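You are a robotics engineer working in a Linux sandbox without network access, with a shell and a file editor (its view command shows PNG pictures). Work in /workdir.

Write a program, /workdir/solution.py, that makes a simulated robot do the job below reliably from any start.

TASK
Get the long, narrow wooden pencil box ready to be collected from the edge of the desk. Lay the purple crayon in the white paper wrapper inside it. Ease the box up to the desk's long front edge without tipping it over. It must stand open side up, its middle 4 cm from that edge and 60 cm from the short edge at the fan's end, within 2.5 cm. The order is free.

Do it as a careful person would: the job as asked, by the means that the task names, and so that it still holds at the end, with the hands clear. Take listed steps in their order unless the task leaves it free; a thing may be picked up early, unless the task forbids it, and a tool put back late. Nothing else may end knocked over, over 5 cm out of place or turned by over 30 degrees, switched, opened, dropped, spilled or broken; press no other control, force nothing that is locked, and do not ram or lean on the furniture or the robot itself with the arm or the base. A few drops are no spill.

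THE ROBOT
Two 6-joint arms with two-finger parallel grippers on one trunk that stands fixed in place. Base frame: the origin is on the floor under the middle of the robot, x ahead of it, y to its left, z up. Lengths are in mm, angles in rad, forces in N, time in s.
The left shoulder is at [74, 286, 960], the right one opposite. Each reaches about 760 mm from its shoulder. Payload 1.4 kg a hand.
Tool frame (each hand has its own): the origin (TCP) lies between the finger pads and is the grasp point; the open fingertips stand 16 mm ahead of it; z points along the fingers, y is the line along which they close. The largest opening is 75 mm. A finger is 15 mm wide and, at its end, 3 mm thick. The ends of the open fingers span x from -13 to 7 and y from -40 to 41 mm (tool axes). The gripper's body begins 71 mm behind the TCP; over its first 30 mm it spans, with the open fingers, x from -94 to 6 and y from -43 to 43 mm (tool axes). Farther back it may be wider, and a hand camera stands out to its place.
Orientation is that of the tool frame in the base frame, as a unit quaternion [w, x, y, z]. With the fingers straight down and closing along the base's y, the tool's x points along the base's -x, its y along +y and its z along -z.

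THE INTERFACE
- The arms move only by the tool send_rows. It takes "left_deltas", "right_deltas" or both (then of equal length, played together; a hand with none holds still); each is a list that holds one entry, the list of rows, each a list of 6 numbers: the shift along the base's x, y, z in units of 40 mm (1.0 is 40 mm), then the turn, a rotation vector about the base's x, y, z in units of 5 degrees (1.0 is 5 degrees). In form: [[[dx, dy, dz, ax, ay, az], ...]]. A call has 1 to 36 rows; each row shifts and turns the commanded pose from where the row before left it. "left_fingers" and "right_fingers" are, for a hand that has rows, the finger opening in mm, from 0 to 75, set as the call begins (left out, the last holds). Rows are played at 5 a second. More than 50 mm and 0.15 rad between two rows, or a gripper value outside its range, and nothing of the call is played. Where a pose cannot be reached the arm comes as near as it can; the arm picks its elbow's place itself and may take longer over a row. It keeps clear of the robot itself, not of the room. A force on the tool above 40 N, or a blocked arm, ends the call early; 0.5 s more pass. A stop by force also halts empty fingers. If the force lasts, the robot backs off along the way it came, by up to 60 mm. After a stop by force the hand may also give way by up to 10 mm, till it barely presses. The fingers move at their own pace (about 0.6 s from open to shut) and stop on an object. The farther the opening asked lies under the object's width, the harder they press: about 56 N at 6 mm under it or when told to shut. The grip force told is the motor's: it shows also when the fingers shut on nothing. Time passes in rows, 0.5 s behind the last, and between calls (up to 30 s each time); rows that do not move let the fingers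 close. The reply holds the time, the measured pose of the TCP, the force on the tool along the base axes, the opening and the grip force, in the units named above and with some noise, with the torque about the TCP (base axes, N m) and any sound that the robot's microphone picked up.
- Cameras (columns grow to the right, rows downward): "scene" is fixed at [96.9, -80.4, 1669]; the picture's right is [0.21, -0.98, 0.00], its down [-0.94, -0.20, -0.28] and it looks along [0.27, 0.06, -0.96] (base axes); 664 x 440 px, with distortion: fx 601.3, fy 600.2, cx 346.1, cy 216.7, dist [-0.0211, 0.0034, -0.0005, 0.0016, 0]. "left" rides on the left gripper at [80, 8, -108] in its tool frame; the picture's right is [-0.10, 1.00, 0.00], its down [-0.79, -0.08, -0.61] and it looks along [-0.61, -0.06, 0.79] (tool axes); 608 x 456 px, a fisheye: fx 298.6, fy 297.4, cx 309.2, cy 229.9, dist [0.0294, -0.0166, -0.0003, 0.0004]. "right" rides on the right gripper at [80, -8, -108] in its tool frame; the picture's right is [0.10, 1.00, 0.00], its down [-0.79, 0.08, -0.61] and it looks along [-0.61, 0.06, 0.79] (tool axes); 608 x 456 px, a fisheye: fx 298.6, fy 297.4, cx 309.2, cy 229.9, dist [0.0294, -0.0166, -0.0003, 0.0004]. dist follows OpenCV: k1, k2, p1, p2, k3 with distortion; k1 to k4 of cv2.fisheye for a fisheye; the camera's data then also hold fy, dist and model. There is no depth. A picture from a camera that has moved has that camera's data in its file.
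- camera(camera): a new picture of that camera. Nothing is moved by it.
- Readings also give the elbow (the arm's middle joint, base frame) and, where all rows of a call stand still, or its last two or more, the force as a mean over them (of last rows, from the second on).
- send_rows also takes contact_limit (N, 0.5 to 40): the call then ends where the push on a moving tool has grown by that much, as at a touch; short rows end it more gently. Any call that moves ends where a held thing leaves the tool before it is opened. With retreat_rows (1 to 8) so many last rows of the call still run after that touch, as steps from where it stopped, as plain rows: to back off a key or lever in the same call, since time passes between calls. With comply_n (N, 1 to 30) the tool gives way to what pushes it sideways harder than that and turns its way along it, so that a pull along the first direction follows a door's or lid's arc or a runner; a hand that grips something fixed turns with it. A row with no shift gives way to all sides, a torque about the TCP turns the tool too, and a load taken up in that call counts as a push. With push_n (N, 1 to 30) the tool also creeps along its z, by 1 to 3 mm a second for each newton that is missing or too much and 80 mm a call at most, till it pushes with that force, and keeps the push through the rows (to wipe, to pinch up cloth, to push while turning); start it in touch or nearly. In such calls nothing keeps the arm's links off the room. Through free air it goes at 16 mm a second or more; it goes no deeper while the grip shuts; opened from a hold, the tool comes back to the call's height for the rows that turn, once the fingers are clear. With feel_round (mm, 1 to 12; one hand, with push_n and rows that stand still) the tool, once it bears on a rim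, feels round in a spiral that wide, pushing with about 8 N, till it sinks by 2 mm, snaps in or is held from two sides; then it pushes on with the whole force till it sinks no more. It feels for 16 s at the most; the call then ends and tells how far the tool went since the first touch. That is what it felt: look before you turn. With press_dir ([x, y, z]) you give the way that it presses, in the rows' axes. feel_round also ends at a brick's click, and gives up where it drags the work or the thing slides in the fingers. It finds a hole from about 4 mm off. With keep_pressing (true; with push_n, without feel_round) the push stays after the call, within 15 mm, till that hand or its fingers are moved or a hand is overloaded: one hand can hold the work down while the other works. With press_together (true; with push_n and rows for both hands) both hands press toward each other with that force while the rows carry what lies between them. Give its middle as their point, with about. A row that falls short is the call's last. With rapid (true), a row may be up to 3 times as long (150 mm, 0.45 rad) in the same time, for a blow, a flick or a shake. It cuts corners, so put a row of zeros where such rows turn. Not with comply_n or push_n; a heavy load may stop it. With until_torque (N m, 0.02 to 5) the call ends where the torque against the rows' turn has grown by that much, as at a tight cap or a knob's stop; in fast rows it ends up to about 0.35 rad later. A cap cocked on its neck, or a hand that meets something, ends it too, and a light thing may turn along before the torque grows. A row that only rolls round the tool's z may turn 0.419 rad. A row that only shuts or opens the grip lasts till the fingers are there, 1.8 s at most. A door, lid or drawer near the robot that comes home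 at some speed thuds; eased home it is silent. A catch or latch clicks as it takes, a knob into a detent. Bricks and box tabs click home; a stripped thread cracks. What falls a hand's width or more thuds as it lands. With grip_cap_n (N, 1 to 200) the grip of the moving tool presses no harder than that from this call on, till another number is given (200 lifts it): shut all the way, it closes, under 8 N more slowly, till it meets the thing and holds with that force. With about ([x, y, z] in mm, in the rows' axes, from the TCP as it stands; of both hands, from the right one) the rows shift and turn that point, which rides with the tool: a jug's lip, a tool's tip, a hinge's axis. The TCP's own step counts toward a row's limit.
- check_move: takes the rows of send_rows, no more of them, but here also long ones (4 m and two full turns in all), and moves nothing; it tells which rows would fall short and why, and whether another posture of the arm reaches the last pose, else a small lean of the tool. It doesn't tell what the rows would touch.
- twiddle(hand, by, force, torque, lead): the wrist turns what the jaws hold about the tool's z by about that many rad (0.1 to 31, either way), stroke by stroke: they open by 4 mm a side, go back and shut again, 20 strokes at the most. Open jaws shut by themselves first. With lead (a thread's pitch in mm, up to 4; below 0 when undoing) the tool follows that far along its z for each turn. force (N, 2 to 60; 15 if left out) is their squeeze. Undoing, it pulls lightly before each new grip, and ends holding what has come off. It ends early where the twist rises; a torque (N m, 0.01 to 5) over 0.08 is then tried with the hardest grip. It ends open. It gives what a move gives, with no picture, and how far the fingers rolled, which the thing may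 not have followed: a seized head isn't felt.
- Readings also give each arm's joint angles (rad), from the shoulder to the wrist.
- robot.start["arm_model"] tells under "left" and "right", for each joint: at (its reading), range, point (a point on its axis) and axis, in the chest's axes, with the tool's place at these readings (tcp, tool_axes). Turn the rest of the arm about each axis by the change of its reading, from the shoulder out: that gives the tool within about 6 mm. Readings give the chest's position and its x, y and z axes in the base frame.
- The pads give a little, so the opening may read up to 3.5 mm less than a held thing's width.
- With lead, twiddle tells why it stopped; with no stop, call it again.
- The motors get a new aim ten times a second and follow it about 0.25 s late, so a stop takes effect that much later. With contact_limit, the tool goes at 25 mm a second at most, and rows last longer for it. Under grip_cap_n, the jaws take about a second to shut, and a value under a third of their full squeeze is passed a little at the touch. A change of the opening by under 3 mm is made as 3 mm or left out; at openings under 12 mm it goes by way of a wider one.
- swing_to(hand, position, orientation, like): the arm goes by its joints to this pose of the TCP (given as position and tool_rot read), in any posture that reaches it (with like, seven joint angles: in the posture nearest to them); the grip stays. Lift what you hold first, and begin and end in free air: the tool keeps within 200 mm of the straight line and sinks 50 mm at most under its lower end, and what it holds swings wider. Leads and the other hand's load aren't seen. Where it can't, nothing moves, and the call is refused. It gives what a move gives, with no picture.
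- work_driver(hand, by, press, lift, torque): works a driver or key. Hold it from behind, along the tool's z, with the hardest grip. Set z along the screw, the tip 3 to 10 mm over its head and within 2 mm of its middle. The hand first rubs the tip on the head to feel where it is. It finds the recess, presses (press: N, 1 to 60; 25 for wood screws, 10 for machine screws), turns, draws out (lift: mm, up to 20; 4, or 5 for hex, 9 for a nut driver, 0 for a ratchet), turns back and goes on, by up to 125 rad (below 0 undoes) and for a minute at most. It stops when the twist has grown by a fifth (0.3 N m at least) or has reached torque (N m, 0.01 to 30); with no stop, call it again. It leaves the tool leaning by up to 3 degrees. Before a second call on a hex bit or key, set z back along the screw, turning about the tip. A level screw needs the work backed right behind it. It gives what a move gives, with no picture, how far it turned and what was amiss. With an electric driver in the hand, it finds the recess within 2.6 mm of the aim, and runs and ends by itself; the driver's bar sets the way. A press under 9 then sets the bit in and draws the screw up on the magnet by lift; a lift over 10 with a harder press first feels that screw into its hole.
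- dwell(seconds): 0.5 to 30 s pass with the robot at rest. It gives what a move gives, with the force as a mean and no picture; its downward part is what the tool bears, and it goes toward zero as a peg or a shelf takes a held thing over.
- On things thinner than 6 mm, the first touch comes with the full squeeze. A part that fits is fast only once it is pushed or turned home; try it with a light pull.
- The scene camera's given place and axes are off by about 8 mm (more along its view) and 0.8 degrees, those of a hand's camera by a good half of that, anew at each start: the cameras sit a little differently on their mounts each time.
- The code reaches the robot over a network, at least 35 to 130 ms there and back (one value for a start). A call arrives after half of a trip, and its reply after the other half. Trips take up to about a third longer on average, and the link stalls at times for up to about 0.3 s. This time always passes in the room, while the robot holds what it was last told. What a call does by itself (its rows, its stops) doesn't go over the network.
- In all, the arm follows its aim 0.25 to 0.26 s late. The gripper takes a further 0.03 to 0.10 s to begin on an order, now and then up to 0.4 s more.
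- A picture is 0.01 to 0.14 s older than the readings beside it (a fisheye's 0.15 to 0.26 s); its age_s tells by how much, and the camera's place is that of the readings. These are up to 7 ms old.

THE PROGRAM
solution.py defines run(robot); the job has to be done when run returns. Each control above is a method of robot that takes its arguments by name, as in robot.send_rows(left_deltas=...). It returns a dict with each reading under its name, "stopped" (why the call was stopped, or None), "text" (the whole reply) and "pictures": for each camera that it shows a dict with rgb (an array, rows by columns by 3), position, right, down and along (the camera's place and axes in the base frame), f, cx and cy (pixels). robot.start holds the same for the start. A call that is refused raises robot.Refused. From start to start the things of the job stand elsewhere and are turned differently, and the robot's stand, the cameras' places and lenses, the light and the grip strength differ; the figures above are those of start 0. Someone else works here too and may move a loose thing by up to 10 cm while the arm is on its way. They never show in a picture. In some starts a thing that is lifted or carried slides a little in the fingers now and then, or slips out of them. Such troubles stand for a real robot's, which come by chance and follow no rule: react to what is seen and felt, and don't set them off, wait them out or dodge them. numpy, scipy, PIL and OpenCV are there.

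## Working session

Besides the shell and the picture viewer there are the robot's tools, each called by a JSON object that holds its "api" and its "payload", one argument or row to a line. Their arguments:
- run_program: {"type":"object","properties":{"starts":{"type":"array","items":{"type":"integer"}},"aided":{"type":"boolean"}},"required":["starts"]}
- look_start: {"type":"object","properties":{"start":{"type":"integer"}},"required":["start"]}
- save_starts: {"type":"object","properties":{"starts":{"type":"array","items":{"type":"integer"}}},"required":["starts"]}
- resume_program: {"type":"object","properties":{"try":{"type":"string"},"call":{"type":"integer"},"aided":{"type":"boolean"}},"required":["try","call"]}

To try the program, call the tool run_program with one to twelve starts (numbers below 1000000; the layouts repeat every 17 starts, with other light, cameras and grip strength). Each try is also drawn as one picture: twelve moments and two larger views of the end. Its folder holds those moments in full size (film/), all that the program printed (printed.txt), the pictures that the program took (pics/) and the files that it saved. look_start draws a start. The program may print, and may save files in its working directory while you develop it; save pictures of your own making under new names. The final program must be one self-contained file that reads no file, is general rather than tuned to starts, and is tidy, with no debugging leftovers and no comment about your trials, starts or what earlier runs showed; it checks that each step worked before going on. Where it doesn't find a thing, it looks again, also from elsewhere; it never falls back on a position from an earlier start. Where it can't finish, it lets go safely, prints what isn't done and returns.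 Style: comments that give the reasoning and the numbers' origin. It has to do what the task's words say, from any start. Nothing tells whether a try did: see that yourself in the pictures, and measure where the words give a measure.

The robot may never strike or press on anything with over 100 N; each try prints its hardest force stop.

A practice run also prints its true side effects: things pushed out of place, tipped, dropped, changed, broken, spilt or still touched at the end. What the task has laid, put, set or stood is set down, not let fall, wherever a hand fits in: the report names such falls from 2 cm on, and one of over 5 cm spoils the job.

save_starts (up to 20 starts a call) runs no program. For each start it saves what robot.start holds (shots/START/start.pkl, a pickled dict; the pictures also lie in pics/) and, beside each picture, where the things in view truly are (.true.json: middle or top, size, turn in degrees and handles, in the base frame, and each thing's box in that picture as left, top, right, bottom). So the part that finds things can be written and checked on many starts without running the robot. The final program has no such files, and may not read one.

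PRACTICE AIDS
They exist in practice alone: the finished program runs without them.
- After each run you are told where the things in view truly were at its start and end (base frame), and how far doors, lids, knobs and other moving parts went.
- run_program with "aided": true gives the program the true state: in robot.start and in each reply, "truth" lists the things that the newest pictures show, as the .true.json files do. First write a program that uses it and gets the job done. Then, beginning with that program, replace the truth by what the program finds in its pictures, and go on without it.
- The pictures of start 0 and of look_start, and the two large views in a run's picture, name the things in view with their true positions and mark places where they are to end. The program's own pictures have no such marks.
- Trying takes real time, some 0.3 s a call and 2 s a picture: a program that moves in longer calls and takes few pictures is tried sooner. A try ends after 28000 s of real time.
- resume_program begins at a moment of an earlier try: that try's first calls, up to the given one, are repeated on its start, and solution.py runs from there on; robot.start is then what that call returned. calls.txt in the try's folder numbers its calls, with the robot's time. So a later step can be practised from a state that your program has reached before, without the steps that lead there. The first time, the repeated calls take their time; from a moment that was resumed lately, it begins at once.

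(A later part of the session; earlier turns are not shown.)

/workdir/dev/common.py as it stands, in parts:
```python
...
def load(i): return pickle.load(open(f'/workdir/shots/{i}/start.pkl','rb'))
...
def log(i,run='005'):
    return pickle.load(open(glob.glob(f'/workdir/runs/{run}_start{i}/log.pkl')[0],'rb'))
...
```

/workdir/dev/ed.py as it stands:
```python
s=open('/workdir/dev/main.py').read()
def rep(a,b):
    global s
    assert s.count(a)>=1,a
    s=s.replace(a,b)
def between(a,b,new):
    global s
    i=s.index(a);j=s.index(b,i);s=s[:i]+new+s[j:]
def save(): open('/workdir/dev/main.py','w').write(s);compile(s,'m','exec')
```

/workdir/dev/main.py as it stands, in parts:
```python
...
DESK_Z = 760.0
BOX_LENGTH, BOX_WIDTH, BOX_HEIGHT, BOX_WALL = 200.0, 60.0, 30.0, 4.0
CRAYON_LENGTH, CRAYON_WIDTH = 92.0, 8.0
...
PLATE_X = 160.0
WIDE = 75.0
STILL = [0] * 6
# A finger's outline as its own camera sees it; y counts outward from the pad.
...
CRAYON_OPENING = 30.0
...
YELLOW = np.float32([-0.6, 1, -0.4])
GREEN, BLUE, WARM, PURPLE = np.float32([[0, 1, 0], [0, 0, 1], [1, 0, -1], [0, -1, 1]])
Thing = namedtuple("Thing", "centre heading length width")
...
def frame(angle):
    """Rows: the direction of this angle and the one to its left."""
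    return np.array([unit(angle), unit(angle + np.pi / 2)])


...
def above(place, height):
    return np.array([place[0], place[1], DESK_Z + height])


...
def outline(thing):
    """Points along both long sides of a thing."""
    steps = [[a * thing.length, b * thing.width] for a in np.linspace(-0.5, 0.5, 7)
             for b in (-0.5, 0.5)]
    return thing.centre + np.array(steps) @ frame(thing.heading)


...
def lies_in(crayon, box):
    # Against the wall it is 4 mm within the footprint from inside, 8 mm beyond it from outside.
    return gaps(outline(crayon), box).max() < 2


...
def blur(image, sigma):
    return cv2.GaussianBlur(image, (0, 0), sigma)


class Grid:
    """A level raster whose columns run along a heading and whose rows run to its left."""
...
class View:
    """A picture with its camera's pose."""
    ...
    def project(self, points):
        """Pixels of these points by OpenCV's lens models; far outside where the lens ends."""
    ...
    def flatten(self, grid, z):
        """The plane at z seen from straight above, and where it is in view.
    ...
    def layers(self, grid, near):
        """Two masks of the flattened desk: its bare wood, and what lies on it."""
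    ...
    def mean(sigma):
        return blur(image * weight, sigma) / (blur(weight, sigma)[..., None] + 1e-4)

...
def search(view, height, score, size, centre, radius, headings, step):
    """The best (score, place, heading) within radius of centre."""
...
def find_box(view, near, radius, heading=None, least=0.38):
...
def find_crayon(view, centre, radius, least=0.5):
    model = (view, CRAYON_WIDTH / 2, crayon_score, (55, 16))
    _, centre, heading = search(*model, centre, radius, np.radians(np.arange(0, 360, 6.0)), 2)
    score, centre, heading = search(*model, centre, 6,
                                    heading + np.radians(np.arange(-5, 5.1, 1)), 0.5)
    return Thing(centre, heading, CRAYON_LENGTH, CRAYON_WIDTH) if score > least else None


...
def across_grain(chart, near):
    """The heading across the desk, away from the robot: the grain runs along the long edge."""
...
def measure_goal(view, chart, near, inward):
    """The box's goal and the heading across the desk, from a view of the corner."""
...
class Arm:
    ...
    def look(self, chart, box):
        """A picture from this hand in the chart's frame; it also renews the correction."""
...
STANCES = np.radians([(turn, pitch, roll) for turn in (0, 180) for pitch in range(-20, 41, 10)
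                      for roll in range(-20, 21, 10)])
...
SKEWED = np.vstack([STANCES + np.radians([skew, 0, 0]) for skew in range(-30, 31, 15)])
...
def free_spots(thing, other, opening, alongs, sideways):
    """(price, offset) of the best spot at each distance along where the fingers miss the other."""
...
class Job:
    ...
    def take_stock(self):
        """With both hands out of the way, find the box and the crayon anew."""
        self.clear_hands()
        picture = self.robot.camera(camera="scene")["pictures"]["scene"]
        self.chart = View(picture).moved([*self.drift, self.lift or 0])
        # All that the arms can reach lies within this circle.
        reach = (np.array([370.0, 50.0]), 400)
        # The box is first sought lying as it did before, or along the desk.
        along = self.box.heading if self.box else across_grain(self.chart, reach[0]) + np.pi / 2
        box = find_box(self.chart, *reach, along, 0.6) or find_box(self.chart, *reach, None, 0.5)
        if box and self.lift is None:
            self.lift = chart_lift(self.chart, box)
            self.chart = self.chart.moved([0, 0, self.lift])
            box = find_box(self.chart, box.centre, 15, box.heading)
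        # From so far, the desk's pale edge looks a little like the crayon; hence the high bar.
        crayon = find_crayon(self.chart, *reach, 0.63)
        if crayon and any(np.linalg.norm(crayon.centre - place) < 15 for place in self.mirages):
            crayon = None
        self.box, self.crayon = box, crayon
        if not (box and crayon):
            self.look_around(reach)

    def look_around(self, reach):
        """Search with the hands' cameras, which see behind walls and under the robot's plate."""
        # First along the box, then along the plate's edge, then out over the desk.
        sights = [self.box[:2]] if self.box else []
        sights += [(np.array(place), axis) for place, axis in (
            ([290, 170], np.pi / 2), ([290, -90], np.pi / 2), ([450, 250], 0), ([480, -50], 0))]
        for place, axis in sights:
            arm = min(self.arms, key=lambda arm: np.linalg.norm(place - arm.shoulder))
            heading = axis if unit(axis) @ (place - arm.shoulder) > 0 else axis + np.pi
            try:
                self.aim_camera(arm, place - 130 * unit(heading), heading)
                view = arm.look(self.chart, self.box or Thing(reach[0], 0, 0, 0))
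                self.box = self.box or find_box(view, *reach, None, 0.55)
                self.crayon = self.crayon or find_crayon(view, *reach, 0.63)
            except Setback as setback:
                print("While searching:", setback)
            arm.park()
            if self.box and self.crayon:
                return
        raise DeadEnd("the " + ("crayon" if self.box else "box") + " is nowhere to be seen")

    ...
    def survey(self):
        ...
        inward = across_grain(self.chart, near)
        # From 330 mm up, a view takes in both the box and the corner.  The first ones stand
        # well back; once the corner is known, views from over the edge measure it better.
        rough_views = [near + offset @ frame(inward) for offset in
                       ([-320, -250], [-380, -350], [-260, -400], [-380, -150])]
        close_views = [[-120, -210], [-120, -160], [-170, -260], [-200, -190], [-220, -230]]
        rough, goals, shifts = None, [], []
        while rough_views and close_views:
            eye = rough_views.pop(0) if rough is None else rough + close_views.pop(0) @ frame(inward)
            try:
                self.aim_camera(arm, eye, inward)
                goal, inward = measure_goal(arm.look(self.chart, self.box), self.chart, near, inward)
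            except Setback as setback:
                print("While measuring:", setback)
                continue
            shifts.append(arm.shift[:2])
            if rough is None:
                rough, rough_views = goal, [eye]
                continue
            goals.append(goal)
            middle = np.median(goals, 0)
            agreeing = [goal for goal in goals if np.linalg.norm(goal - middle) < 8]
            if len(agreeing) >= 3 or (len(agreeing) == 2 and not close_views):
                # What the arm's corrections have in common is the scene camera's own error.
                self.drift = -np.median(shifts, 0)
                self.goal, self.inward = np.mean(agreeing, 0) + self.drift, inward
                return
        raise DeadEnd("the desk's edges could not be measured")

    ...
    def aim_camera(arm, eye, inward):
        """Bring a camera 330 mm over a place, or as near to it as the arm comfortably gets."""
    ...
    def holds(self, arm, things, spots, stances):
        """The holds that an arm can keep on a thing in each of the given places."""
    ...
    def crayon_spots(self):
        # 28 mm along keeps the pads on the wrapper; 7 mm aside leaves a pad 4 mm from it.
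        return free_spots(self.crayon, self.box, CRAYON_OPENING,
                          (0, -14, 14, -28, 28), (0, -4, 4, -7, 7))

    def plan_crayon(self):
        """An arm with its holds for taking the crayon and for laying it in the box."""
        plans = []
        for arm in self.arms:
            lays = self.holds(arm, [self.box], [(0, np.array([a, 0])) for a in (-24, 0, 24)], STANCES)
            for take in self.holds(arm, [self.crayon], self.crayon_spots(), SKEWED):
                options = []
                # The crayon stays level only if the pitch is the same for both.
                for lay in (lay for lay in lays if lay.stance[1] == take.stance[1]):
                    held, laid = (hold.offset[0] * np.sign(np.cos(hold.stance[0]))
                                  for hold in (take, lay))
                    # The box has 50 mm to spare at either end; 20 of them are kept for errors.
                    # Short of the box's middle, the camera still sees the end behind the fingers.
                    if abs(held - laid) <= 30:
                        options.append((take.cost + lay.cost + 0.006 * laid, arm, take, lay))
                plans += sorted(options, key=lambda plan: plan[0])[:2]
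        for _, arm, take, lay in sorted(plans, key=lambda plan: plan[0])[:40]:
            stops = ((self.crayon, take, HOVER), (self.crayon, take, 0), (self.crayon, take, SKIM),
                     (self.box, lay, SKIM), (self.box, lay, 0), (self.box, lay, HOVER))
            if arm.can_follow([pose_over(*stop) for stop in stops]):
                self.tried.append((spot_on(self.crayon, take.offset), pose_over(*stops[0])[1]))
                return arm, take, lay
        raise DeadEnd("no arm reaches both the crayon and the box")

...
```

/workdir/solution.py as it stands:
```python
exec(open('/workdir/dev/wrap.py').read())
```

View /workdir/dev/m1.png

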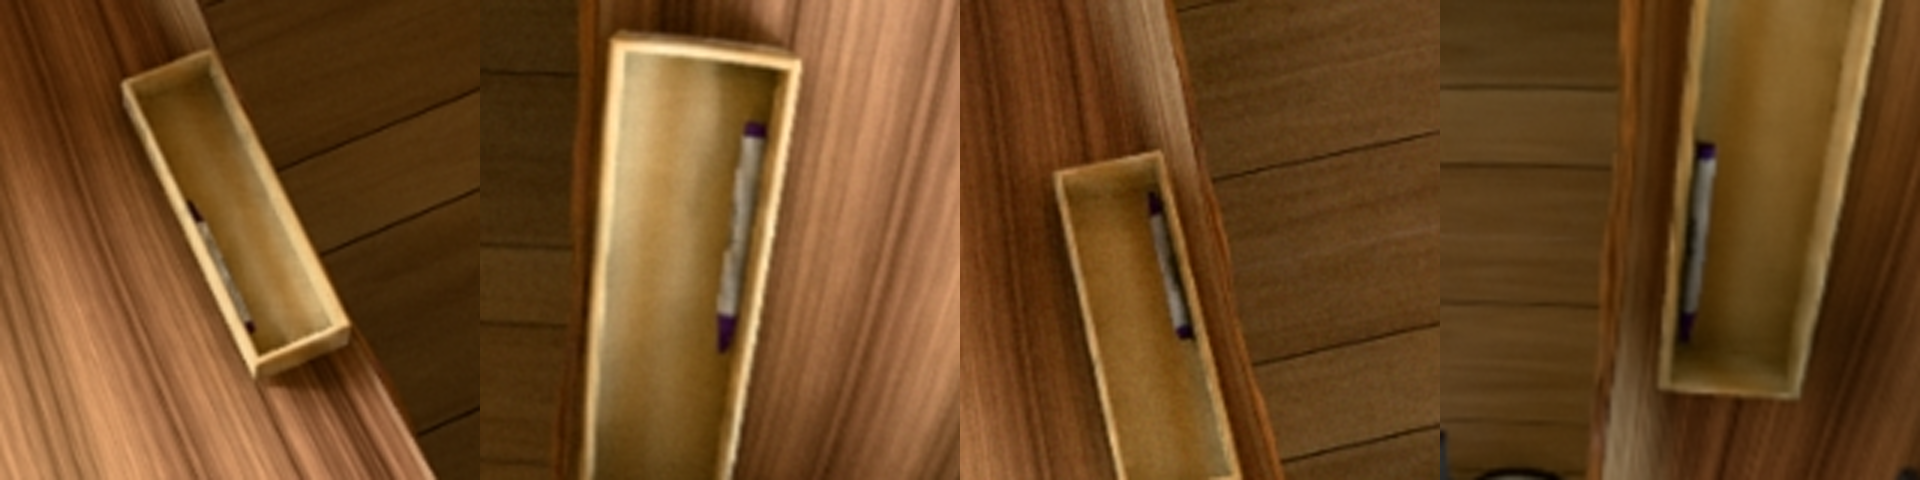

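```bash
cd /workdir/dev; ls ../shots | wc -l; ls ../runs | tr '\n' ' '; cat t5.py; cat t4.py | head -40
```

```text
17
002_start2 003_start12 004_start0 005_start0 005_start1 005_start10 005_start11 005_start2 005_start3 005_start4 005_start5 005_start6 005_start7 005_start8 005_start9 006_start0 007_start0 008_start1 008_start10 008_start2 008_start5 008_start6 008_start9 009_start5 010_start5 011_start5 012_start12 012_start2 012_start4 012_start5 013_start19 013_start22 013_start3 013_start39 014_start2 015_start22 015_start39 016_start11 016_start13 016_start14 016_start15 016_start16 016_start7 016_start8 from common import *
exec(open('main.py').read())
S=pickle.load(open('scenes.pkl','rb'))
def job(s):
    v=View(s['pic']);c=np.array(s['crayon']['centre'][:2]);h=np.radians(s['crayon']['yaw'])
    out=[]
    g=[]
    # all local maxima
    cands=[]
    for hd in np.radians(np.arange(0,360,6.)):
        grid=Grid((370,50),hd,455,416,2);sc=crayon_score(Strips(*v.flatten(grid,DESK_Z+4),2))
        sc[np.hypot(grid.along,grid.across[:,None])>400]=-1
        mx=cv2.dilate(sc,np.ones((15,15),np.uint8))
        for r,cc in np.argwhere((sc==mx)&(sc>0.25)): cands.append((sc[r,cc],grid.place(r,cc),hd))
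    cands.sort(key=lambda a:-a[0]);keep=[]
    for k in cands:
        if all(np.linalg.norm(k[1]-j[1])>40 for j in keep): keep.append(k)
    model=(v,4,crayon_score,(55,16))
    res=[]
    for k in keep[:5]:
        if np.linalg.norm(k[1]-c)>45: res.append((False,)+search(*model,k[1],6,k[2]+np.radians(np.arange(-5,5.1,1)),0.5))
    res.append((True,)+search(*model,c,28,h+np.radians(np.arange(-5,5.1,1)),0.5))
    return res
from multiprocessing import Pool
R=Pool(2).map(job,S);pickle.dump(R,open('cands.pkl','wb'))
for s,r in zip(S,R): print(s['name'],s['crayon']['centre'][2],'T %.2f'%r[-1][1],['%.2f'%x[1] for x in r[:-1]])
# dataset of scene pictures with the true crayon and the best false candidates
from common import *
exec(open('main.py').read())
import os
S=[];seen=set()
for f in sorted(glob.glob('../runs/*/log.pkl')):
    L=pickle.load(open(f,'rb'))
    for k,e in enumerate(L):
        if not isinstance(e,dict) or e.get('cam')!='scene' and 'scene' not in str(e.get('tag')): continue
        T=e.get('truth')
        if not T: continue
        if isinstance(T,list): T={t['name']+('T' if 'top' in t else ''):t for t in T}
        if 'crayon' not in T or 'pencil box' not in T: continue
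        key=(f.split('start')[1],tuple(np.round(T['crayon']['centre'][:2]).tolist()),tuple((np.array(T['pencil box']['centre'][:2])//25).tolist()))
        if key in seen: continue
        seen.add(key);S.append(dict(name=f.split('/')[2]+':%d'%k,pic=e['pic'],crayon=T['crayon'],box=T['pencil box']))
for i in range(17):
    T=truth(i);S.append(dict(name='shot%d'%i,pic=load(i)['pictures']['scene'],crayon=T['crayon'],box=T['pencil box']))
pickle.dump(S,open('scenes.pkl','wb'));print(len(S),[s['name'] for s in S])
```

```bash
cd /workdir/dev; python3 t4.py | cut -c1-50; cat > t10.py <<'E'
from common import *
exec(open('main.py').read())
S=pickle.load(open('scenes.pkl','rb'))
for st,k in ((15,14),(11,14)):
    e=log(st,'016')[k];S.append(dict(name='hand%d'%st,pic=e['pic'],crayon=e['truth']['crayon'],box=e['truth']['pencil box']))
for st in (7,8,11,13,14,15,16):
    for k in (2,3):
        e=log(st,'016')[k];S.append(dict(name='hand%d'%st,pic=e['pic'],crayon=e['truth']['crayon'],box=e['truth']['pencil box']))
def into(view,box):
    opening=box._replace(length=BOX_LENGTH-2*BOX_WALL,width=BOX_WIDTH-2*BOX_WALL)
    rim=view.project(np.array([above(p,BOX_HEIGHT) for p in outline(opening)]))
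    v=copy.copy(view);v.free=view.free*cv2.fillConvexPoly(np.zeros_like(view.free),cv2.convexHull(rim.round().astype(np.int32)),1)
    return v
def sc(view,c,r):
    model = (view, CRAYON_WIDTH / 2, crayon_score, (55, 16))
    _, centre, heading = search(*model, c, r, np.radians(np.arange(0, 360, 6.0)), 2)
    return search(*model, centre, 6,heading + np.radians(np.arange(-5, 5.1, 1)), 0.5)
def job(s):
    v=View(s['pic']);b=find_box(v,np.array(s['box']['centre'][:2]),60,np.radians(s['box']['yaw']))
    if not b: return s['name'],None
    a=sc(v,b.centre,60);m=sc(into(v,b),b.centre,60)
    inb=s['crayon']['centre'][2]>766
    off=np.array(s['crayon']['centre'][:2])-s['box']['centre'][:2]
    return s['name'],inb,round(float(a[0]),2),round(float(m[0]),2),np.round(m[1]-b.centre-off).tolist() if inb else ''
from multiprocessing import Pool
R=Pool(2).map(job,S)
for r in R:
    if r[1]: print(r)
print([r[2:4] for r in R if r[1] is False]);print([r for r in R if r[1] is None])
E
python3 t10.py
```

```text
110 ['005_start0:0', '005_start0:10', '005_start1:
('007_start0:11', True, 0.91, 0.91, [1.0, -1.0])
('007_start0:14', True, 0.93, 0.94, [1.0, -2.0])
('008_start1:12', True, 0.95, 0.95, [0.0, -0.0])
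('008_start1:15', True, 0.9, 0.92, [3.0, 0.0])
('008_start10:14', True, 0.96, 0.96, [-0.0, -0.0])
('008_start10:17', True, 0.94, 0.94, [1.0, -0.0])
('008_start2:41', True, 0.91, 0.91, [1.0, -2.0])
('008_start6:10', True, 0.89, 0.89, [2.0, -2.0])
('008_start6:13', True, 0.9, 0.9, [1.0, -2.0])
('008_start9:10', True, 0.94, 0.94, [0.0, -2.0])
('008_start9:13', True, 0.74, 0.74, [-0.0, -3.0])
('012_start12:11', True, 0.92, 0.92, [-1.0, -2.0])
('012_start12:14', True, 0.85, 0.85, [-2.0, -2.0])
('012_start2:10', True, 0.86, 0.86, [1.0, -2.0])
('012_start2:18', True, 0.71, 0.75, [4.0, -2.0])
('012_start4:12', True, 0.89, 0.89, [-2.0, 1.0])
('012_start4:15', True, 0.95, 0.95, [-2.0, -1.0])
('012_start4:18', True, 0.95, 0.95, [-2.0, -0.0])
('013_start19:13', True, 0.85, 0.85, [1.0, -3.0])
('013_start19:17', True, 0.85, 0.85, [2.0, -4.0])
('013_start3:10', True, 0.95, 0.95, [3.0, -2.0])
('013_start3:14', True, 0.85, 0.87, [3.0, -1.0])
('013_start39:10', True, 0.94, 0.94, [0.0, -1.0])
('013_start39:14', True, 0.85, 0.86, [2.0, -3.0])
('013_start39:18', True, 0.85, 0.86, [1.0, -4.0])
('015_start22:10', True, 0.98, 0.98, [1.0, -3.0])
('015_start22:13', True, 0.95, 0.98, [1.0, -4.0])
('015_start22:17', True, 0.97, 0.97, [1.0, -3.0])
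('015_start39:11', True, 0.95, 0.95, [1.0, -1.0])
('015_start39:14', True, 0.81, 0.81, [1.0, -1.0])
('015_start39:17', True, 0.92, 0.92, [1.0, -1.0])
('016_start11:10', True, 0.96, 0.96, [3.0, -2.0])
('016_start11:13', True, 0.48, 0.52, [3.0, -1.0])
('016_start11:17', True, 0.71, 0.73, [3.0, -3.0])
('016_start13:10', True, 0.98, 0.98, [4.0, -1.0])
('016_start13:13', True, 0.97, 0.97, [1.0, -2.0])
('016_start14:25', True, 0.91, 0.91, [4.0, -0.0])
('016_start14:28', True, 0.52, 0.65, [5.0, -1.0])
('016_start15:10', True, 0.94, 0.94, [5.0, -7.0])
('016_start15:13', True, 0.14, 0.22, [-2.0, 2.0])
('016_start16:14', True, 0.91, 0.91, [-0.0, -0.0])
('016_start16:17', True, 0.7, 0.7, [-2.0, -2.0])
('016_start7:10', True, 0.98, 0.98, [2.0, -1.0])
('016_start7:13', True, 0.97, 0.97, [1.0, -4.0])
('016_start8:12', True, 0.96, 0.96, [1.0, -2.0])
('016_start8:15', True, 0.93, 0.93, [0.0, -4.0])
('hand15', True, 0.7, 0.8, [-1.0, -1.0])
('hand11', True, 0.78, 0.97, [4.0, -1.0])
[(0.16, 0.26), (0.17, 0.26), (0.14, 0.22), (0.12, 0.2), (0.13, 0.2), (0.07, 0.2), (0.08, 0.2), (0.12, 0.2), (0.12, 0.2), (0.13, 0.2), (0.16, 0.21), (0.05, 0.2), (0.16, 0.28), (0.16, 0.28), (0.06, 0.2), (0.0, 0.2), (0.19, 0.32), (0.18, 0.26), (0.18, 0.26), (0.15, 0.26), (0.17, 0.26), (0.17, 0.26), (0.2, 0.26), (0.12, 0.2), (0.12, 0.2), (0.12, 0.26), (0.05, 0.2), (0.06, 0.2), (0.08, 0.2), (0.02, 0.2), (0.01, 0.2), (0.03, 0.2), (0.15, 0.33), (0.17, 0.31), (0.18, 0.36), (0.08, 0.39), (0.14, 0.24), (0.15, 0.23), (0.05, 0.2), (0.05, 0.2), (0.11, 0.2), (0.08, 0.2), (0.0, 0.2), (0.0, 0.2), (0.11, 0.2), (0.0, 0.2), (0.0, 0.2), (0.16, 0.23), (0.15, 0.21), (0.13, 0.2), (0.14, 0.2), (0.16, 0.21), (0.07, 0.2), (0.17, 0.29), (0.07, 0.2), (0.0, 0.31), (0.18, 0.35), (0.12, 0.2), (0.18, 0.47), (0.41, 0.25), (0.08, 0.2), (0.0, 0.2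), (0.11, 0.2), (0.0, 0.2), (0.04, 0.2), (0.09, 0.21), (0.0, 0.2), (0.08, 0.2), (0.07, 0.2), (0.13, 0.2), (0.07, 0.2), (0.05, 0.2), (0.03, 0.2), (0.1, 0.2), (0.12, 0.2), (0.0, 0.2), (0.01, 0.2)]
[('hand8', None)]
```

```bash
cd /workdir/dev; cp main.py main_016.py; python3 - <<'E'
from ed import *
import ed
rep('''        # From so far, the desk's pale edge looks a little like the crayon; hence the high bar.
        crayon = find_crayon(self.chart, *reach, 0.63)
        if crayon and any(np.linalg.norm(crayon.centre - place) < 15 for place in self.mirages):
            crayon = None
        self.box, self.crayon = box, crayon
        if not (box and crayon):
            self.look_around(reach)

    def look_around(self, reach):
''','''        self.box = box
        self.crayon = self.spot_crayon(self.chart, self.mirages)
        if not (self.box and self.crayon):
            self.look_around()

    def spot_crayon(self, view, mirages=()):
        # From afar, the desk's pale edge looks a little like the crayon; hence the high bar.
        crayon = find_crayon(view, *REACH, 0.63)
        if crayon and all(np.linalg.norm(crayon.centre - place) > 15 for place in mirages):
            return crayon
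        # In the box it may lie in a wall's shadow, but nothing else there resembles it.
        crayon = self.box and find_crayon(view, self.box.centre, 60, 0.4)
        return crayon if crayon and lies_in(crayon, self.box) else None

    def look_around(self):
''')
rep('''        # All that the arms can reach lies within this circle.
        reach = (np.array([370.0, 50.0]), 400)
''','')
rep('''across_grain(self.chart, reach[0]) + np.pi / 2
        box = find_box(self.chart, *reach, along, 0.6) or find_box(self.chart, *reach, None, 0.5)''','''across_grain(self.chart, REACH[0]) + np.pi / 2
        box = find_box(self.chart, *REACH, along, 0.6) or find_box(self.chart, *REACH, None, 0.5)''')
rep('''Thing(reach[0], 0, 0, 0))
                self.box = self.box or find_box(view, *reach, None, 0.55)
                self.crayon = self.crayon or find_crayon(view, *reach, 0.63)
''','''Thing(REACH[0], 0, 0, 0))
                self.box = self.box or find_box(view, *REACH, None, 0.55)
                self.crayon = self.crayon or self.spot_crayon(view)
''')
rep('''WIDE = 75.0
''','''# All of the desk that the arms can reach lies within this circle (middle, radius).
REACH = (np.array([370.0, 50.0]), 400)
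WIDE = 75.0
''')
rep('''    def plan_crayon(self):
        """An arm with its holds for taking the crayon and for laying it in the box."""
        plans = []
''','''    def crayon_holds(self, arm):
        """Holds on the crayon, the dearer the less bare wood there is under the fingers."""
        grid = Grid(self.crayon.centre, self.crayon.heading, 70, 70, 1)
        _, covered = self.chart.layers(grid, self.box.centre)
        # Above its tip a finger widens, in the direction that the camera faces.
        under = np.array([[along, aside] for along in (0, 8, 16, 24) for aside in (-19, 19)])
        for hold in self.holds(arm, [self.crayon], self.crayon_spots(), SKEWED):
            columns, rows = (70 + hold.offset + under @ frame(hold.stance[0])).astype(int).T
            yield hold._replace(cost=hold.cost + 0.8 * covered[rows, columns].mean())

    def plan_crayon(self):
        """An arm with its holds for taking the crayon and for laying it in the box."""
        plans = []
''')
rep("for take in self.holds(arm, [self.crayon], self.crayon_spots(), SKEWED):\n                options","for take in self.crayon_holds(arm):\n                options")
save()
E
cat t2.py
```

```text
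from common import *
import time
exec(open('main.py').read())
class R:
    def __init__(s,i): s.start=load(i)
    def check_move(s,**k): return {}
for i in range(17):
    T=truth(i);j=Job(R(i));c=T['crayon'];b=T['pencil box'];d=T['walnut deskT']
    j.crayon=Thing(np.array(c['centre'][:2]),np.radians(c['yaw']),92,8);j.box=Thing(np.array(b['centre'][:2]),np.radians(b['yaw']),200,60)
    a=np.radians(d['yaw']);g=np.array(d['top'][:2])+np.array([-360,-340])@frame(a)
    t=time.process_time()
    try:
        arm,take,lay=j.plan_crayon();s='%s %.2f %s %s | %.2f %s %s'%(arm.side,take.cost,take.offset,np.degrees(take.stance).round(),lay.cost,lay.offset,np.degrees(lay.stance).round())
    except Setback as e: s=str(e)
    arm,h=j.plan_slide(follow(j.box,j.box._replace(centre=g)),None)
    print(i,s,'|| %s %.2f %s %s'%(arm.side,h.cost,h.offset,np.degrees(h.stance).round()),'%.1f'%(time.process_time()-t))
```

```bash
cd /workdir/dev; cat > t11.py <<'E'
from common import *
import time
exec(open('main.py').read())
class R:
    def __init__(s,i): s.start=load(i)
    def check_move(s,**k): return {}
S=[s for s in pickle.load(open('scenes.pkl','rb')) if s['crayon']['centre'][2]<766 and not s['name'].startswith('shot')]
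def job(s):
    j=Job(R(0));j.chart=View(s['pic'])
    j.box=find_box(j.chart,np.array(s['box']['centre'][:2]),50,np.radians(s['box']['yaw']))
    j.crayon=find_crayon(j.chart,np.array(s['crayon']['centre'][:2]),40)
    if not j.crayon: return s['name']
    try:
        arm,take,lay=j.plan_crayon();o='%s %.2f %s %s | %.2f %s %s'%(arm.side,take.cost,take.offset,np.degrees(take.stance).round(),lay.cost,lay.offset,np.degrees(lay.stance).round())
    except Setback as e: o=str(e)
    return s['name'],np.round(j.crayon.centre).tolist(),o
from multiprocessing import Pool
for r in Pool(2).map(job,S): print(*r)
E
python3 t11.py
```

```text
005_start0:0 [290.0, 33.0] right 0.00 [0 0] [180.  10.   0.] | 0.00 [24  0] [180.  10.   0.]
005_start0:10 [234.0, 73.0] right 0.29 [-28   0] [180.   0.   0.] | 0.17 [0 0] [180.   0.   0.]
005_start1:0 [353.0, 1.0] left 0.04 [14  0] [180.  10.   0.] | 0.00 [24  0] [180.  10.   0.]
005_start10:0 [395.0, 36.0] left 0.28 [28  0] [180.  10.   0.] | 0.00 [24  0] [180.  10.   0.]
005_start10:10 [395.0, 35.0] left 0.00 [0 0] [180.  10.   0.] | 0.00 [24  0] [180.  10.   0.]
005_start11:0 [321.0, 88.0] left 0.00 [0 0] [ 0. 10.  0.] | 0.00 [24  0] [180.  10.   0.]
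005_start11:10 [321.0, 88.0] left 0.00 [0 0] [ 0. 10.  0.] | 0.00 [24  0] [180.  10.   0.]
005_start2:0 [555.0, 133.0] left 0.17 [0 0] [180.  20.   0.] | 0.52 [24  0] [180.  20.  10.]
005_start2:10 [470.0, 120.0] left 0.00 [0 0] [180.  10.   0.] | 0.70 [24  0] [180.  10.  20.]
005_start3:0 [283.0, 127.0] left 0.08 [0 0] [ 0. 10.  0.] | 0.00 [24  0] [180.  10.   0.]
005_start4:0 [270.0, 258.0] left 0.07 [14  0] [ 0. 10.  0.] | 0.00 [0 0] [180.  10.   0.]
005_start5:0 [190.0, 178.0] right 1.53 [-28   0] [ 0. 30. 20.] | 0.36 [-24   0] [ 0. 30.  0.]
005_start6:0 [318.0, 187.0] left 0.00 [0 0] [180.  10.   0.] | 0.00 [24  0] [180.  10.   0.]
005_start6:10 [246.0, 213.0] left 0.19 [0 0] [ 0. 10.  0.] | 0.00 [24  0] [180.  10.   0.]
005_start7:0 [314.0, 190.0] left 0.00 [0 0] [180.  10.   0.] | 0.00 [24  0] [180.  10.   0.]
005_start8:0 [307.0, 232.0] left 0.04 [14  0] [180.  10.   0.] | 0.00 [24  0] [180.  10.   0.]
005_start9:0 [361.0, 142.0] left 0.00 [0 0] [180.  10.   0.] | 0.00 [24  0] [180.  10.   0.]
006_start0:10 [288.0, 33.0] right 0.00 [0 0] [180.  10.   0.] | 0.00 [24  0] [180.  10.   0.]
006_start0:30 [284.0, 31.0] right 0.00 [0 0] [180.  10.   0.] | 0.00 [24  0] [180.  10.   0.]
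006_start0:37 [281.0, 31.0] right 0.00 [0 0] [180.  10.   0.] | 0.00 [24  0] [180.  10.   0.]
006_start0:42 [280.0, 31.0] right 0.04 [0 0] [180.  10.   0.] | 0.00 [24  0] [180.  10.   0.]
006_start0:47 [274.0, 31.0] right 0.04 [-14   0] [180.  10.   0.] | 0.00 [0 0] [180.  10.   0.]
006_start0:52 [271.0, 25.0] right 0.04 [-14   0] [180.  10.   0.] | 0.00 [0 0] [180.  10.   0.]
008_start10:9 [395.0, 138.0] left 0.00 [0 0] [180.  10.   0.] | 0.00 [24  0] [180.  10.   0.]
008_start2:8 [644.0, 109.0] left 0.79 [0 0] [195.  40.   0.] | 0.52 [24  0] [180.  40.   0.]
012_start12:0 [273.0, 328.0] left 0.04 [-14   0] [180.  10.   0.] | 0.00 [0 0] [180.  10.   0.]
0 1 2 _ s t a r t 5 : 8
0 1 2 _ s t a r t 5 : 1 1
0 1 2 _ s t a r t 5 : 1 4
0 1 2 _ s t a r t 5 : 2 3
0 1 2 _ s t a r t 5 : 2 6
0 1 2 _ s t a r t 5 : 2 9
0 1 2 _ s t a r t 5 : 3 2
0 1 2 _ s t a r t 5 : 3 5
0 1 2 _ s t a r t 5 : 3 8
0 1 2 _ s t a r t 5 : 4 1
013_start19:0 [566.0, 128.0] left 0.35 [0 0] [180.  30.   0.] | 0.70 [24  0] [180.  30.  10.]
013_start19:8 [650.0, 112.0] left 0.79 [0 0] [195.  40.   0.] | 0.52 [24  0] [180.  40.   0.]
013_start22:0 [179.0, 173.0] right 1.76 [-28   0] [ 0. 30. 20.] | 0.36 [-24   0] [ 0. 30.  0.]
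0 1 3 _ s t a r t 2 2 : 1 1
013_start39:0 [200.0, 168.0] left 1.13 [-28   0] [180.  10. -20.] | 0.00 [0 0] [180.  10.   0.]
016_start13:0 [489.0, 76.0] left 0.00 [0 0] [ 0. 10.  0.] | 0.11 [24  0] [180.  10.   0.]
016_start14:0 [362.0, 155.0] left 0.00 [0 0] [180.  10.   0.] | 0.00 [24  0] [180.  10.   0.]
016_start14:8 [371.0, 229.0] left 0.00 [0 0] [180.  10.   0.] | 0.00 [24  0] [180.  10.   0.]
016_start15:0 [492.0, 115.0] left 0.00 [0 0] [ 0. 10.  0.] | 0.00 [24  0] [180.  10.   0.]
016_start16:0 [292.0, 22.0] left 0.00 [0 0] [ 0. 10.  0.] | 0.00 [24  0] [180.  10.   0.]
016_start16:8 [243.0, 63.0] left 0.11 [28  0] [ 0. 10.  0.] | 0.00 [0 0] [180.  10.   0.]
```

```bash
cd /workdir/dev; cat > t12.py <<'E'
from common import *
exec(open('main.py').read())
S={s['name']:s for s in pickle.load(open('scenes.pkl','rb'))}
ims=[];ms=[]
for n in ('016_start14:8','005_start10:0','005_start8:0','016_start16:8','005_start3:0'):
    s=S[n];v=View(s['pic'])
    box=find_box(v,np.array(s['box']['centre'][:2]),50,np.radians(s['box']['yaw']));c=find_crayon(v,np.array(s['crayon']['centre'][:2]),40)
    g=Grid(c.centre,c.heading,70,70,1);im,fr=v.flatten(g,760);_,cov=v.layers(g,box.centre)
    ims.append(cv2.resize(np.exp(im)-10,None,fx=2.5,fy=2.5));ms.append(cv2.resize(cov*np.float32(255),None,fx=2.5,fy=2.5))
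    if n.endswith('14:8'): print(np.round((im@YELLOW)[::5,70],2),np.round(im[::5,70,1],2))
grid(ims+ms,5,'m1.png')
E
python3 t12.py
```

```text
[-0.01 -0.01 -0.01 -0.01 -0.01 -0.01 -0.01 -0.01 -0.01 -0.01 -0.01 -0.01
 -0.22 -0.02 -0.05 -0.05 -0.15 -0.14 -0.14 -0.17 -0.16 -0.14 -0.13 -0.15
 -0.14 -0.12 -0.11 -0.12 -0.11] [5.2  5.22 5.23 5.23 5.22 5.22 5.22 5.24 5.24 4.94 4.63 4.31 2.79 4.82
 4.96 4.02 4.39 4.59 4.63 4.52 4.61 4.65 4.74 4.56 4.52 4.75 4.63 4.74
 4.52]
```

View /workdir/dev/m1.png

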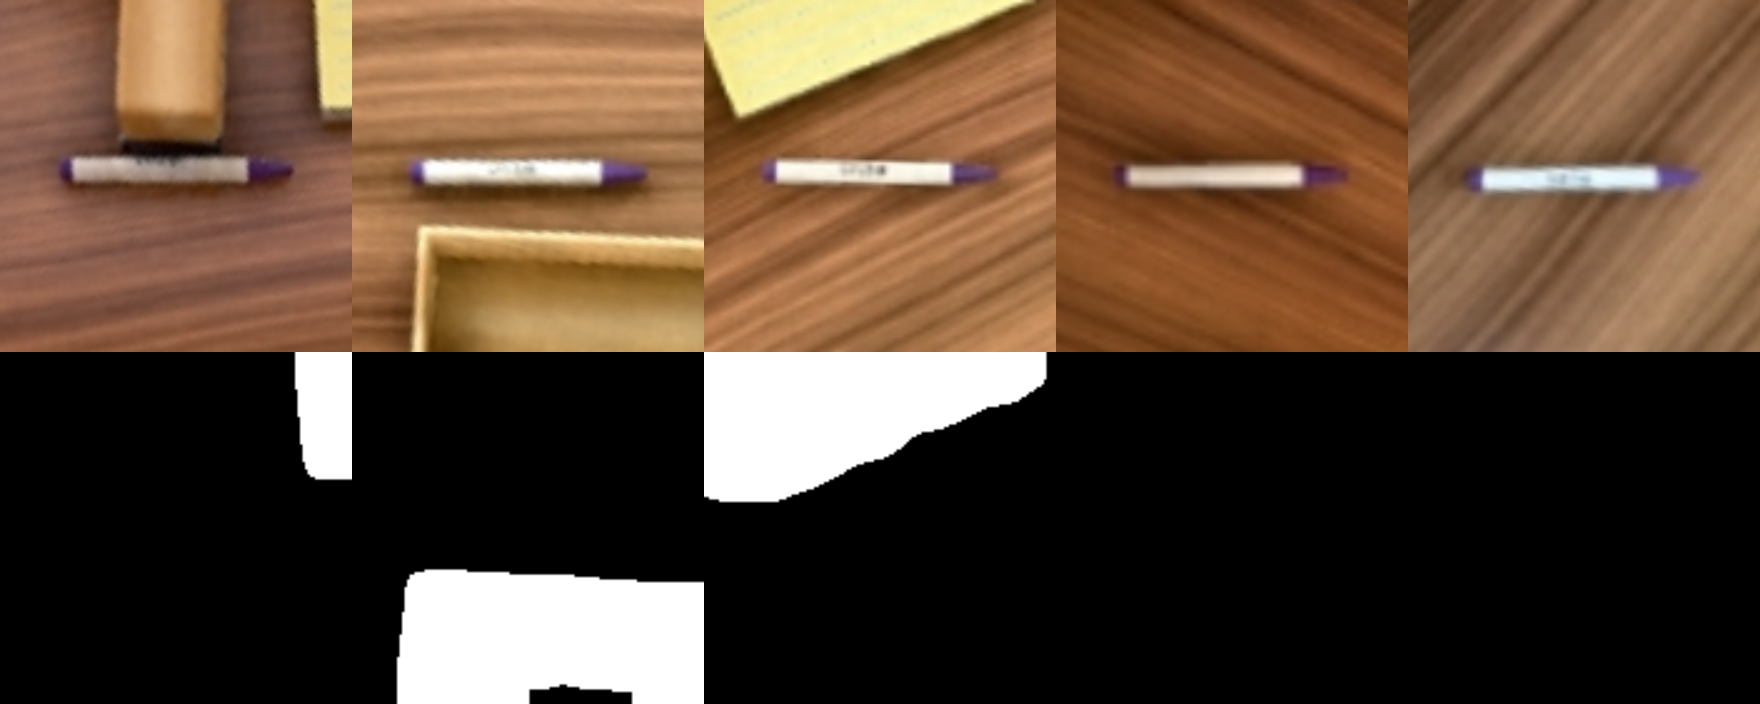

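```bash
cd /workdir/dev; python3 - <<'E'
from ed import *
rep('''        _, covered = self.chart.layers(grid, self.box.centre)
        # Above its tip a finger widens, in the direction that the camera faces.
        under = np.array([[along, aside] for along in (0, 8, 16, 24) for aside in (-19, 19)])
''','''        image = blur(self.chart.flatten(grid, DESK_Z)[0], 3)
        # Over so small a patch the wood varies by less than 0.08 in hue and 0.45 in brightness.
        image -= np.median(image, (0, 1))
        covered = (np.abs(image @ YELLOW) > 0.08) | (np.abs(image @ GREEN) > 0.45)
        # Above its tip a finger widens, in the direction that the camera faces.
        under = np.array([[along, aside] for along in range(-12, 34, 5)
                          for aside in (-26, -17, 17, 26)])
''')
rep("columns, rows = (70 + hold.offset + under @ frame(hold.stance[0])).astype(int).T","columns, rows = (80 + hold.offset + under @ frame(hold.stance[0])).astype(int).T")
rep("grid = Grid(self.crayon.centre, self.crayon.heading, 70, 70, 1)","grid = Grid(self.crayon.centre, self.crayon.heading, 80, 80, 1)")
rep("hold.cost + 0.8 * covered","hold.cost + 1.5 * covered")
rep('''        # 28 mm along keeps the pads on the wrapper; 7 mm aside leaves a pad 4 mm from it.
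        return free_spots(self.crayon, self.box, CRAYON_OPENING,
                          (0, -14, 14, -28, 28), (0, -4, 4, -7, 7))''','''        # These spots keep the pads on the wrapper; 7 mm aside leaves a pad 4 mm from it.
        return free_spots(self.crayon, self.box, CRAYON_OPENING,
                          (0, -14, 14, -26, 26, -36), (0, -4, 4, -7, 7))''')
save()
E
sed -i 's/if not j.crayon: return s\[.name.\]/if not j.crayon: return ()/' t11.py; python3 t11.py | grep .
```

```text
005_start0:0 [290.0, 33.0] right 0.00 [0 0] [180.  10.   0.] | 0.00 [24  0] [180.  10.   0.]
005_start0:10 [234.0, 73.0] right 0.34 [-26   0] [180.   0.   0.] | 0.17 [0 0] [180.   0.   0.]
005_start1:0 [353.0, 1.0] left 0.04 [14  0] [180.  10.   0.] | 0.00 [24  0] [180.  10.   0.]
005_start10:0 [395.0, 36.0] left 0.06 [14  0] [180.  10.   0.] | 0.00 [24  0] [180.  10.   0.]
005_start10:10 [395.0, 35.0] left 0.00 [0 0] [180.  10.   0.] | 0.00 [24  0] [180.  10.   0.]
005_start11:0 [321.0, 88.0] left 0.00 [0 0] [ 0. 10.  0.] | 0.00 [24  0] [180.  10.   0.]
005_start11:10 [321.0, 88.0] left 0.00 [0 0] [ 0. 10.  0.] | 0.00 [24  0] [180.  10.   0.]
005_start2:0 [555.0, 133.0] left 0.17 [0 0] [180.  20.   0.] | 0.52 [24  0] [180.  20.  10.]
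005_start2:10 [470.0, 120.0] left 0.00 [0 0] [180.  10.   0.] | 0.70 [24  0] [180.  10.  20.]
005_start3:0 [283.0, 127.0] left 0.08 [0 0] [ 0. 10.  0.] | 0.00 [24  0] [180.  10.   0.]
005_start4:0 [270.0, 258.0] left 0.07 [14  0] [ 0. 10.  0.] | 0.00 [0 0] [180.  10.   0.]
005_start5:0 [190.0, 178.0] left 1.35 [-36   0] [180.  10. -20.] | 0.00 [-24   0] [180.  10.   0.]
005_start6:0 [318.0, 187.0] left 0.00 [0 0] [180.  10.   0.] | 0.00 [24  0] [180.  10.   0.]
005_start6:10 [246.0, 213.0] left 0.19 [0 0] [ 0. 10.  0.] | 0.00 [24  0] [180.  10.   0.]
005_start7:0 [314.0, 190.0] left 0.00 [0 0] [180.  10.   0.] | 0.00 [24  0] [180.  10.   0.]
005_start8:0 [307.0, 232.0] left 0.04 [14  0] [180.  10.   0.] | 0.00 [24  0] [180.  10.   0.]
005_start9:0 [361.0, 142.0] left 0.00 [0 0] [180.  10.   0.] | 0.00 [24  0] [180.  10.   0.]
006_start0:10 [288.0, 33.0] right 0.00 [0 0] [180.  10.   0.] | 0.00 [24  0] [180.  10.   0.]
006_start0:30 [284.0, 31.0] right 0.00 [0 0] [180.  10.   0.] | 0.00 [24  0] [180.  10.   0.]
006_start0:37 [281.0, 31.0] right 0.00 [0 0] [180.  10.   0.] | 0.00 [24  0] [180.  10.   0.]
006_start0:42 [280.0, 31.0] right 0.04 [0 0] [180.  10.   0.] | 0.00 [24  0] [180.  10.   0.]
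006_start0:47 [274.0, 31.0] right 0.04 [-14   0] [180.  10.   0.] | 0.00 [0 0] [180.  10.   0.]
006_start0:52 [271.0, 25.0] right 0.04 [-14   0] [180.  10.   0.] | 0.00 [0 0] [180.  10.   0.]
008_start10:9 [395.0, 138.0] left 0.00 [0 0] [180.  10.   0.] | 0.00 [24  0] [180.  10.   0.]
008_start2:8 [644.0, 109.0] left 0.79 [0 0] [195.  40.   0.] | 0.52 [24  0] [180.  40.   0.]
012_start12:0 [273.0, 328.0] left 0.12 [-14   0] [180.  10.   0.] | 0.00 [0 0] [180.  10.   0.]
013_start19:0 [566.0, 128.0] left 0.35 [0 0] [180.  30.   0.] | 0.70 [24  0] [180.  30.  10.]
013_start19:8 [650.0, 112.0] left 0.79 [0 0] [195.  40.   0.] | 0.52 [24  0] [180.  40.   0.]
013_start22:0 [179.0, 173.0] right 1.75 [-36   0] [ 0. 30. 20.] | 0.36 [-24   0] [ 0. 30.  0.]
013_start39:0 [200.0, 168.0] left 0.96 [-36   0] [180.  10. -10.] | 0.00 [-24   0] [180.  10.   0.]
016_start13:0 [489.0, 76.0] left 0.00 [0 0] [ 0. 10.  0.] | 0.11 [24  0] [180.  10.   0.]
016_start14:0 [362.0, 155.0] left 0.00 [0 0] [180.  10.   0.] | 0.00 [24  0] [180.  10.   0.]
016_start14:8 [371.0, 229.0] left 0.23 [-26   0] [180.  10.   0.] | 0.00 [0 0] [180.  10.   0.]
016_start15:0 [492.0, 115.0] left 0.00 [0 0] [ 0. 10.  0.] | 0.00 [24  0] [180.  10.   0.]
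016_start16:0 [292.0, 22.0] left 0.00 [0 0] [ 0. 10.  0.] | 0.00 [24  0] [180.  10.   0.]
016_start16:8 [243.0, 63.0] left 0.13 [26  0] [ 0. 10.  0.] | 0.00 [0 0] [180.  10.   0.]
```

```bash
cd /workdir/dev; awk 'length>100{print FILENAME": "FNR": "length}' main.py; python3 -m pyflakes main.py 2>&1 | head; sed -n '/def take_stock/,/def see_crayon/p' main.py
```

```text
main.py: 908: 101
main.py: 911: 101
main.py: 982: 102
python3.13: No module named pyflakes
    def take_stock(self):
        """With both hands out of the way, find the box and the crayon anew."""
        self.clear_hands()
        picture = self.robot.camera(camera="scene")["pictures"]["scene"]
        self.chart = View(picture).moved([*self.drift, self.lift or 0])
        # The box is first sought lying as it did before, or along the desk.
        along = self.box.heading if self.box else across_grain(self.chart, REACH[0]) + np.pi / 2
        box = find_box(self.chart, *REACH, along, 0.6) or find_box(self.chart, *REACH, None, 0.5)
        if box and self.lift is None:
            self.lift = chart_lift(self.chart, box)
            self.chart = self.chart.moved([0, 0, self.lift])
            box = find_box(self.chart, box.centre, 15, box.heading)
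        self.box = box
        self.crayon = self.spot_crayon(self.chart, self.mirages)
        if not (self.box and self.crayon):
            self.look_around()

    def spot_crayon(self, view, mirages=()):
        # From afar, the desk's pale edge looks a little like the crayon; hence the high bar.
        crayon = find_crayon(view, *REACH, 0.63)
        if crayon and all(np.linalg.norm(crayon.centre - place) > 15 for place in mirages):
            return crayon
        # In the box it may lie in a wall's shadow, but nothing else there resembles it.
        crayon = self.box and find_crayon(view, self.box.centre, 60, 0.4)
        return crayon if crayon and lies_in(crayon, self.box) else None

    def look_around(self):
        """Search with the hands' cameras, which see behind walls and under the robot's plate."""
        # First along the box, then along the plate's edge, then out over the desk.
        sights = [self.box[:2]] if self.box else []
        sights += [(np.array(place), axis) for place, axis in (
            ([290, 170], np.pi / 2), ([290, -90], np.pi / 2), ([450, 250], 0), ([480, -50], 0))]
        for place, axis in sights:
            arm = min(self.arms, key=lambda arm: np.linalg.norm(place - arm.shoulder))
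            heading = axis if unit(axis) @ (place - arm.shoulder) > 0 else axis + np.pi
            try:
                self.aim_camera(arm, place - 130 * unit(heading), heading)
                view = arm.look(self.chart, self.box or Thing(REACH[0], 0, 0, 0))
                self.box = self.box or find_box(view, *REACH, None, 0.55)
                self.crayon = self.crayon or self.spot_crayon(view)
            except Setback as setback:
                print("While searching:", setback)
            arm.park()
            if self.box and self.crayon:
                return
        raise DeadEnd("the " + ("crayon" if self.box else "box") + " is nowhere to be seen")

    def see_crayon(self, view):
```

```bash
cd /workdir/dev; python3 - <<'E'
from ed import *
rep('''            eye = rough_views.pop(0) if rough is None else rough + close_views.pop(0) @ frame(inward)
            try:
                self.aim_camera(arm, eye, inward)
                goal, inward = measure_goal(arm.look(self.chart, self.box), self.chart, near, inward)
''','''            if rough is None:
                eye = rough_views.pop(0)
            else:
                eye = rough + close_views.pop(0) @ frame(inward)
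            try:
                self.aim_camera(arm, eye, inward)
                view = arm.look(self.chart, self.box)
                goal, inward = measure_goal(view, self.chart, near, inward)
''')
rep('''        plans = []
        for arm in self.arms:
            lays = self.holds(arm, [self.box], [(0, np.array([a, 0])) for a in (-24, 0, 24)], STANCES)
''','''        plans, berths = [], [(0, np.array([along, 0])) for along in (-24, 0, 24)]
        for arm in self.arms:
            lays = self.holds(arm, [self.box], berths, STANCES)
''')
save()
E
awk 'length>100{print FILENAME": "FNR": "length}' main.py; cp main.py ../solution.py
```

```text
(no output)
```

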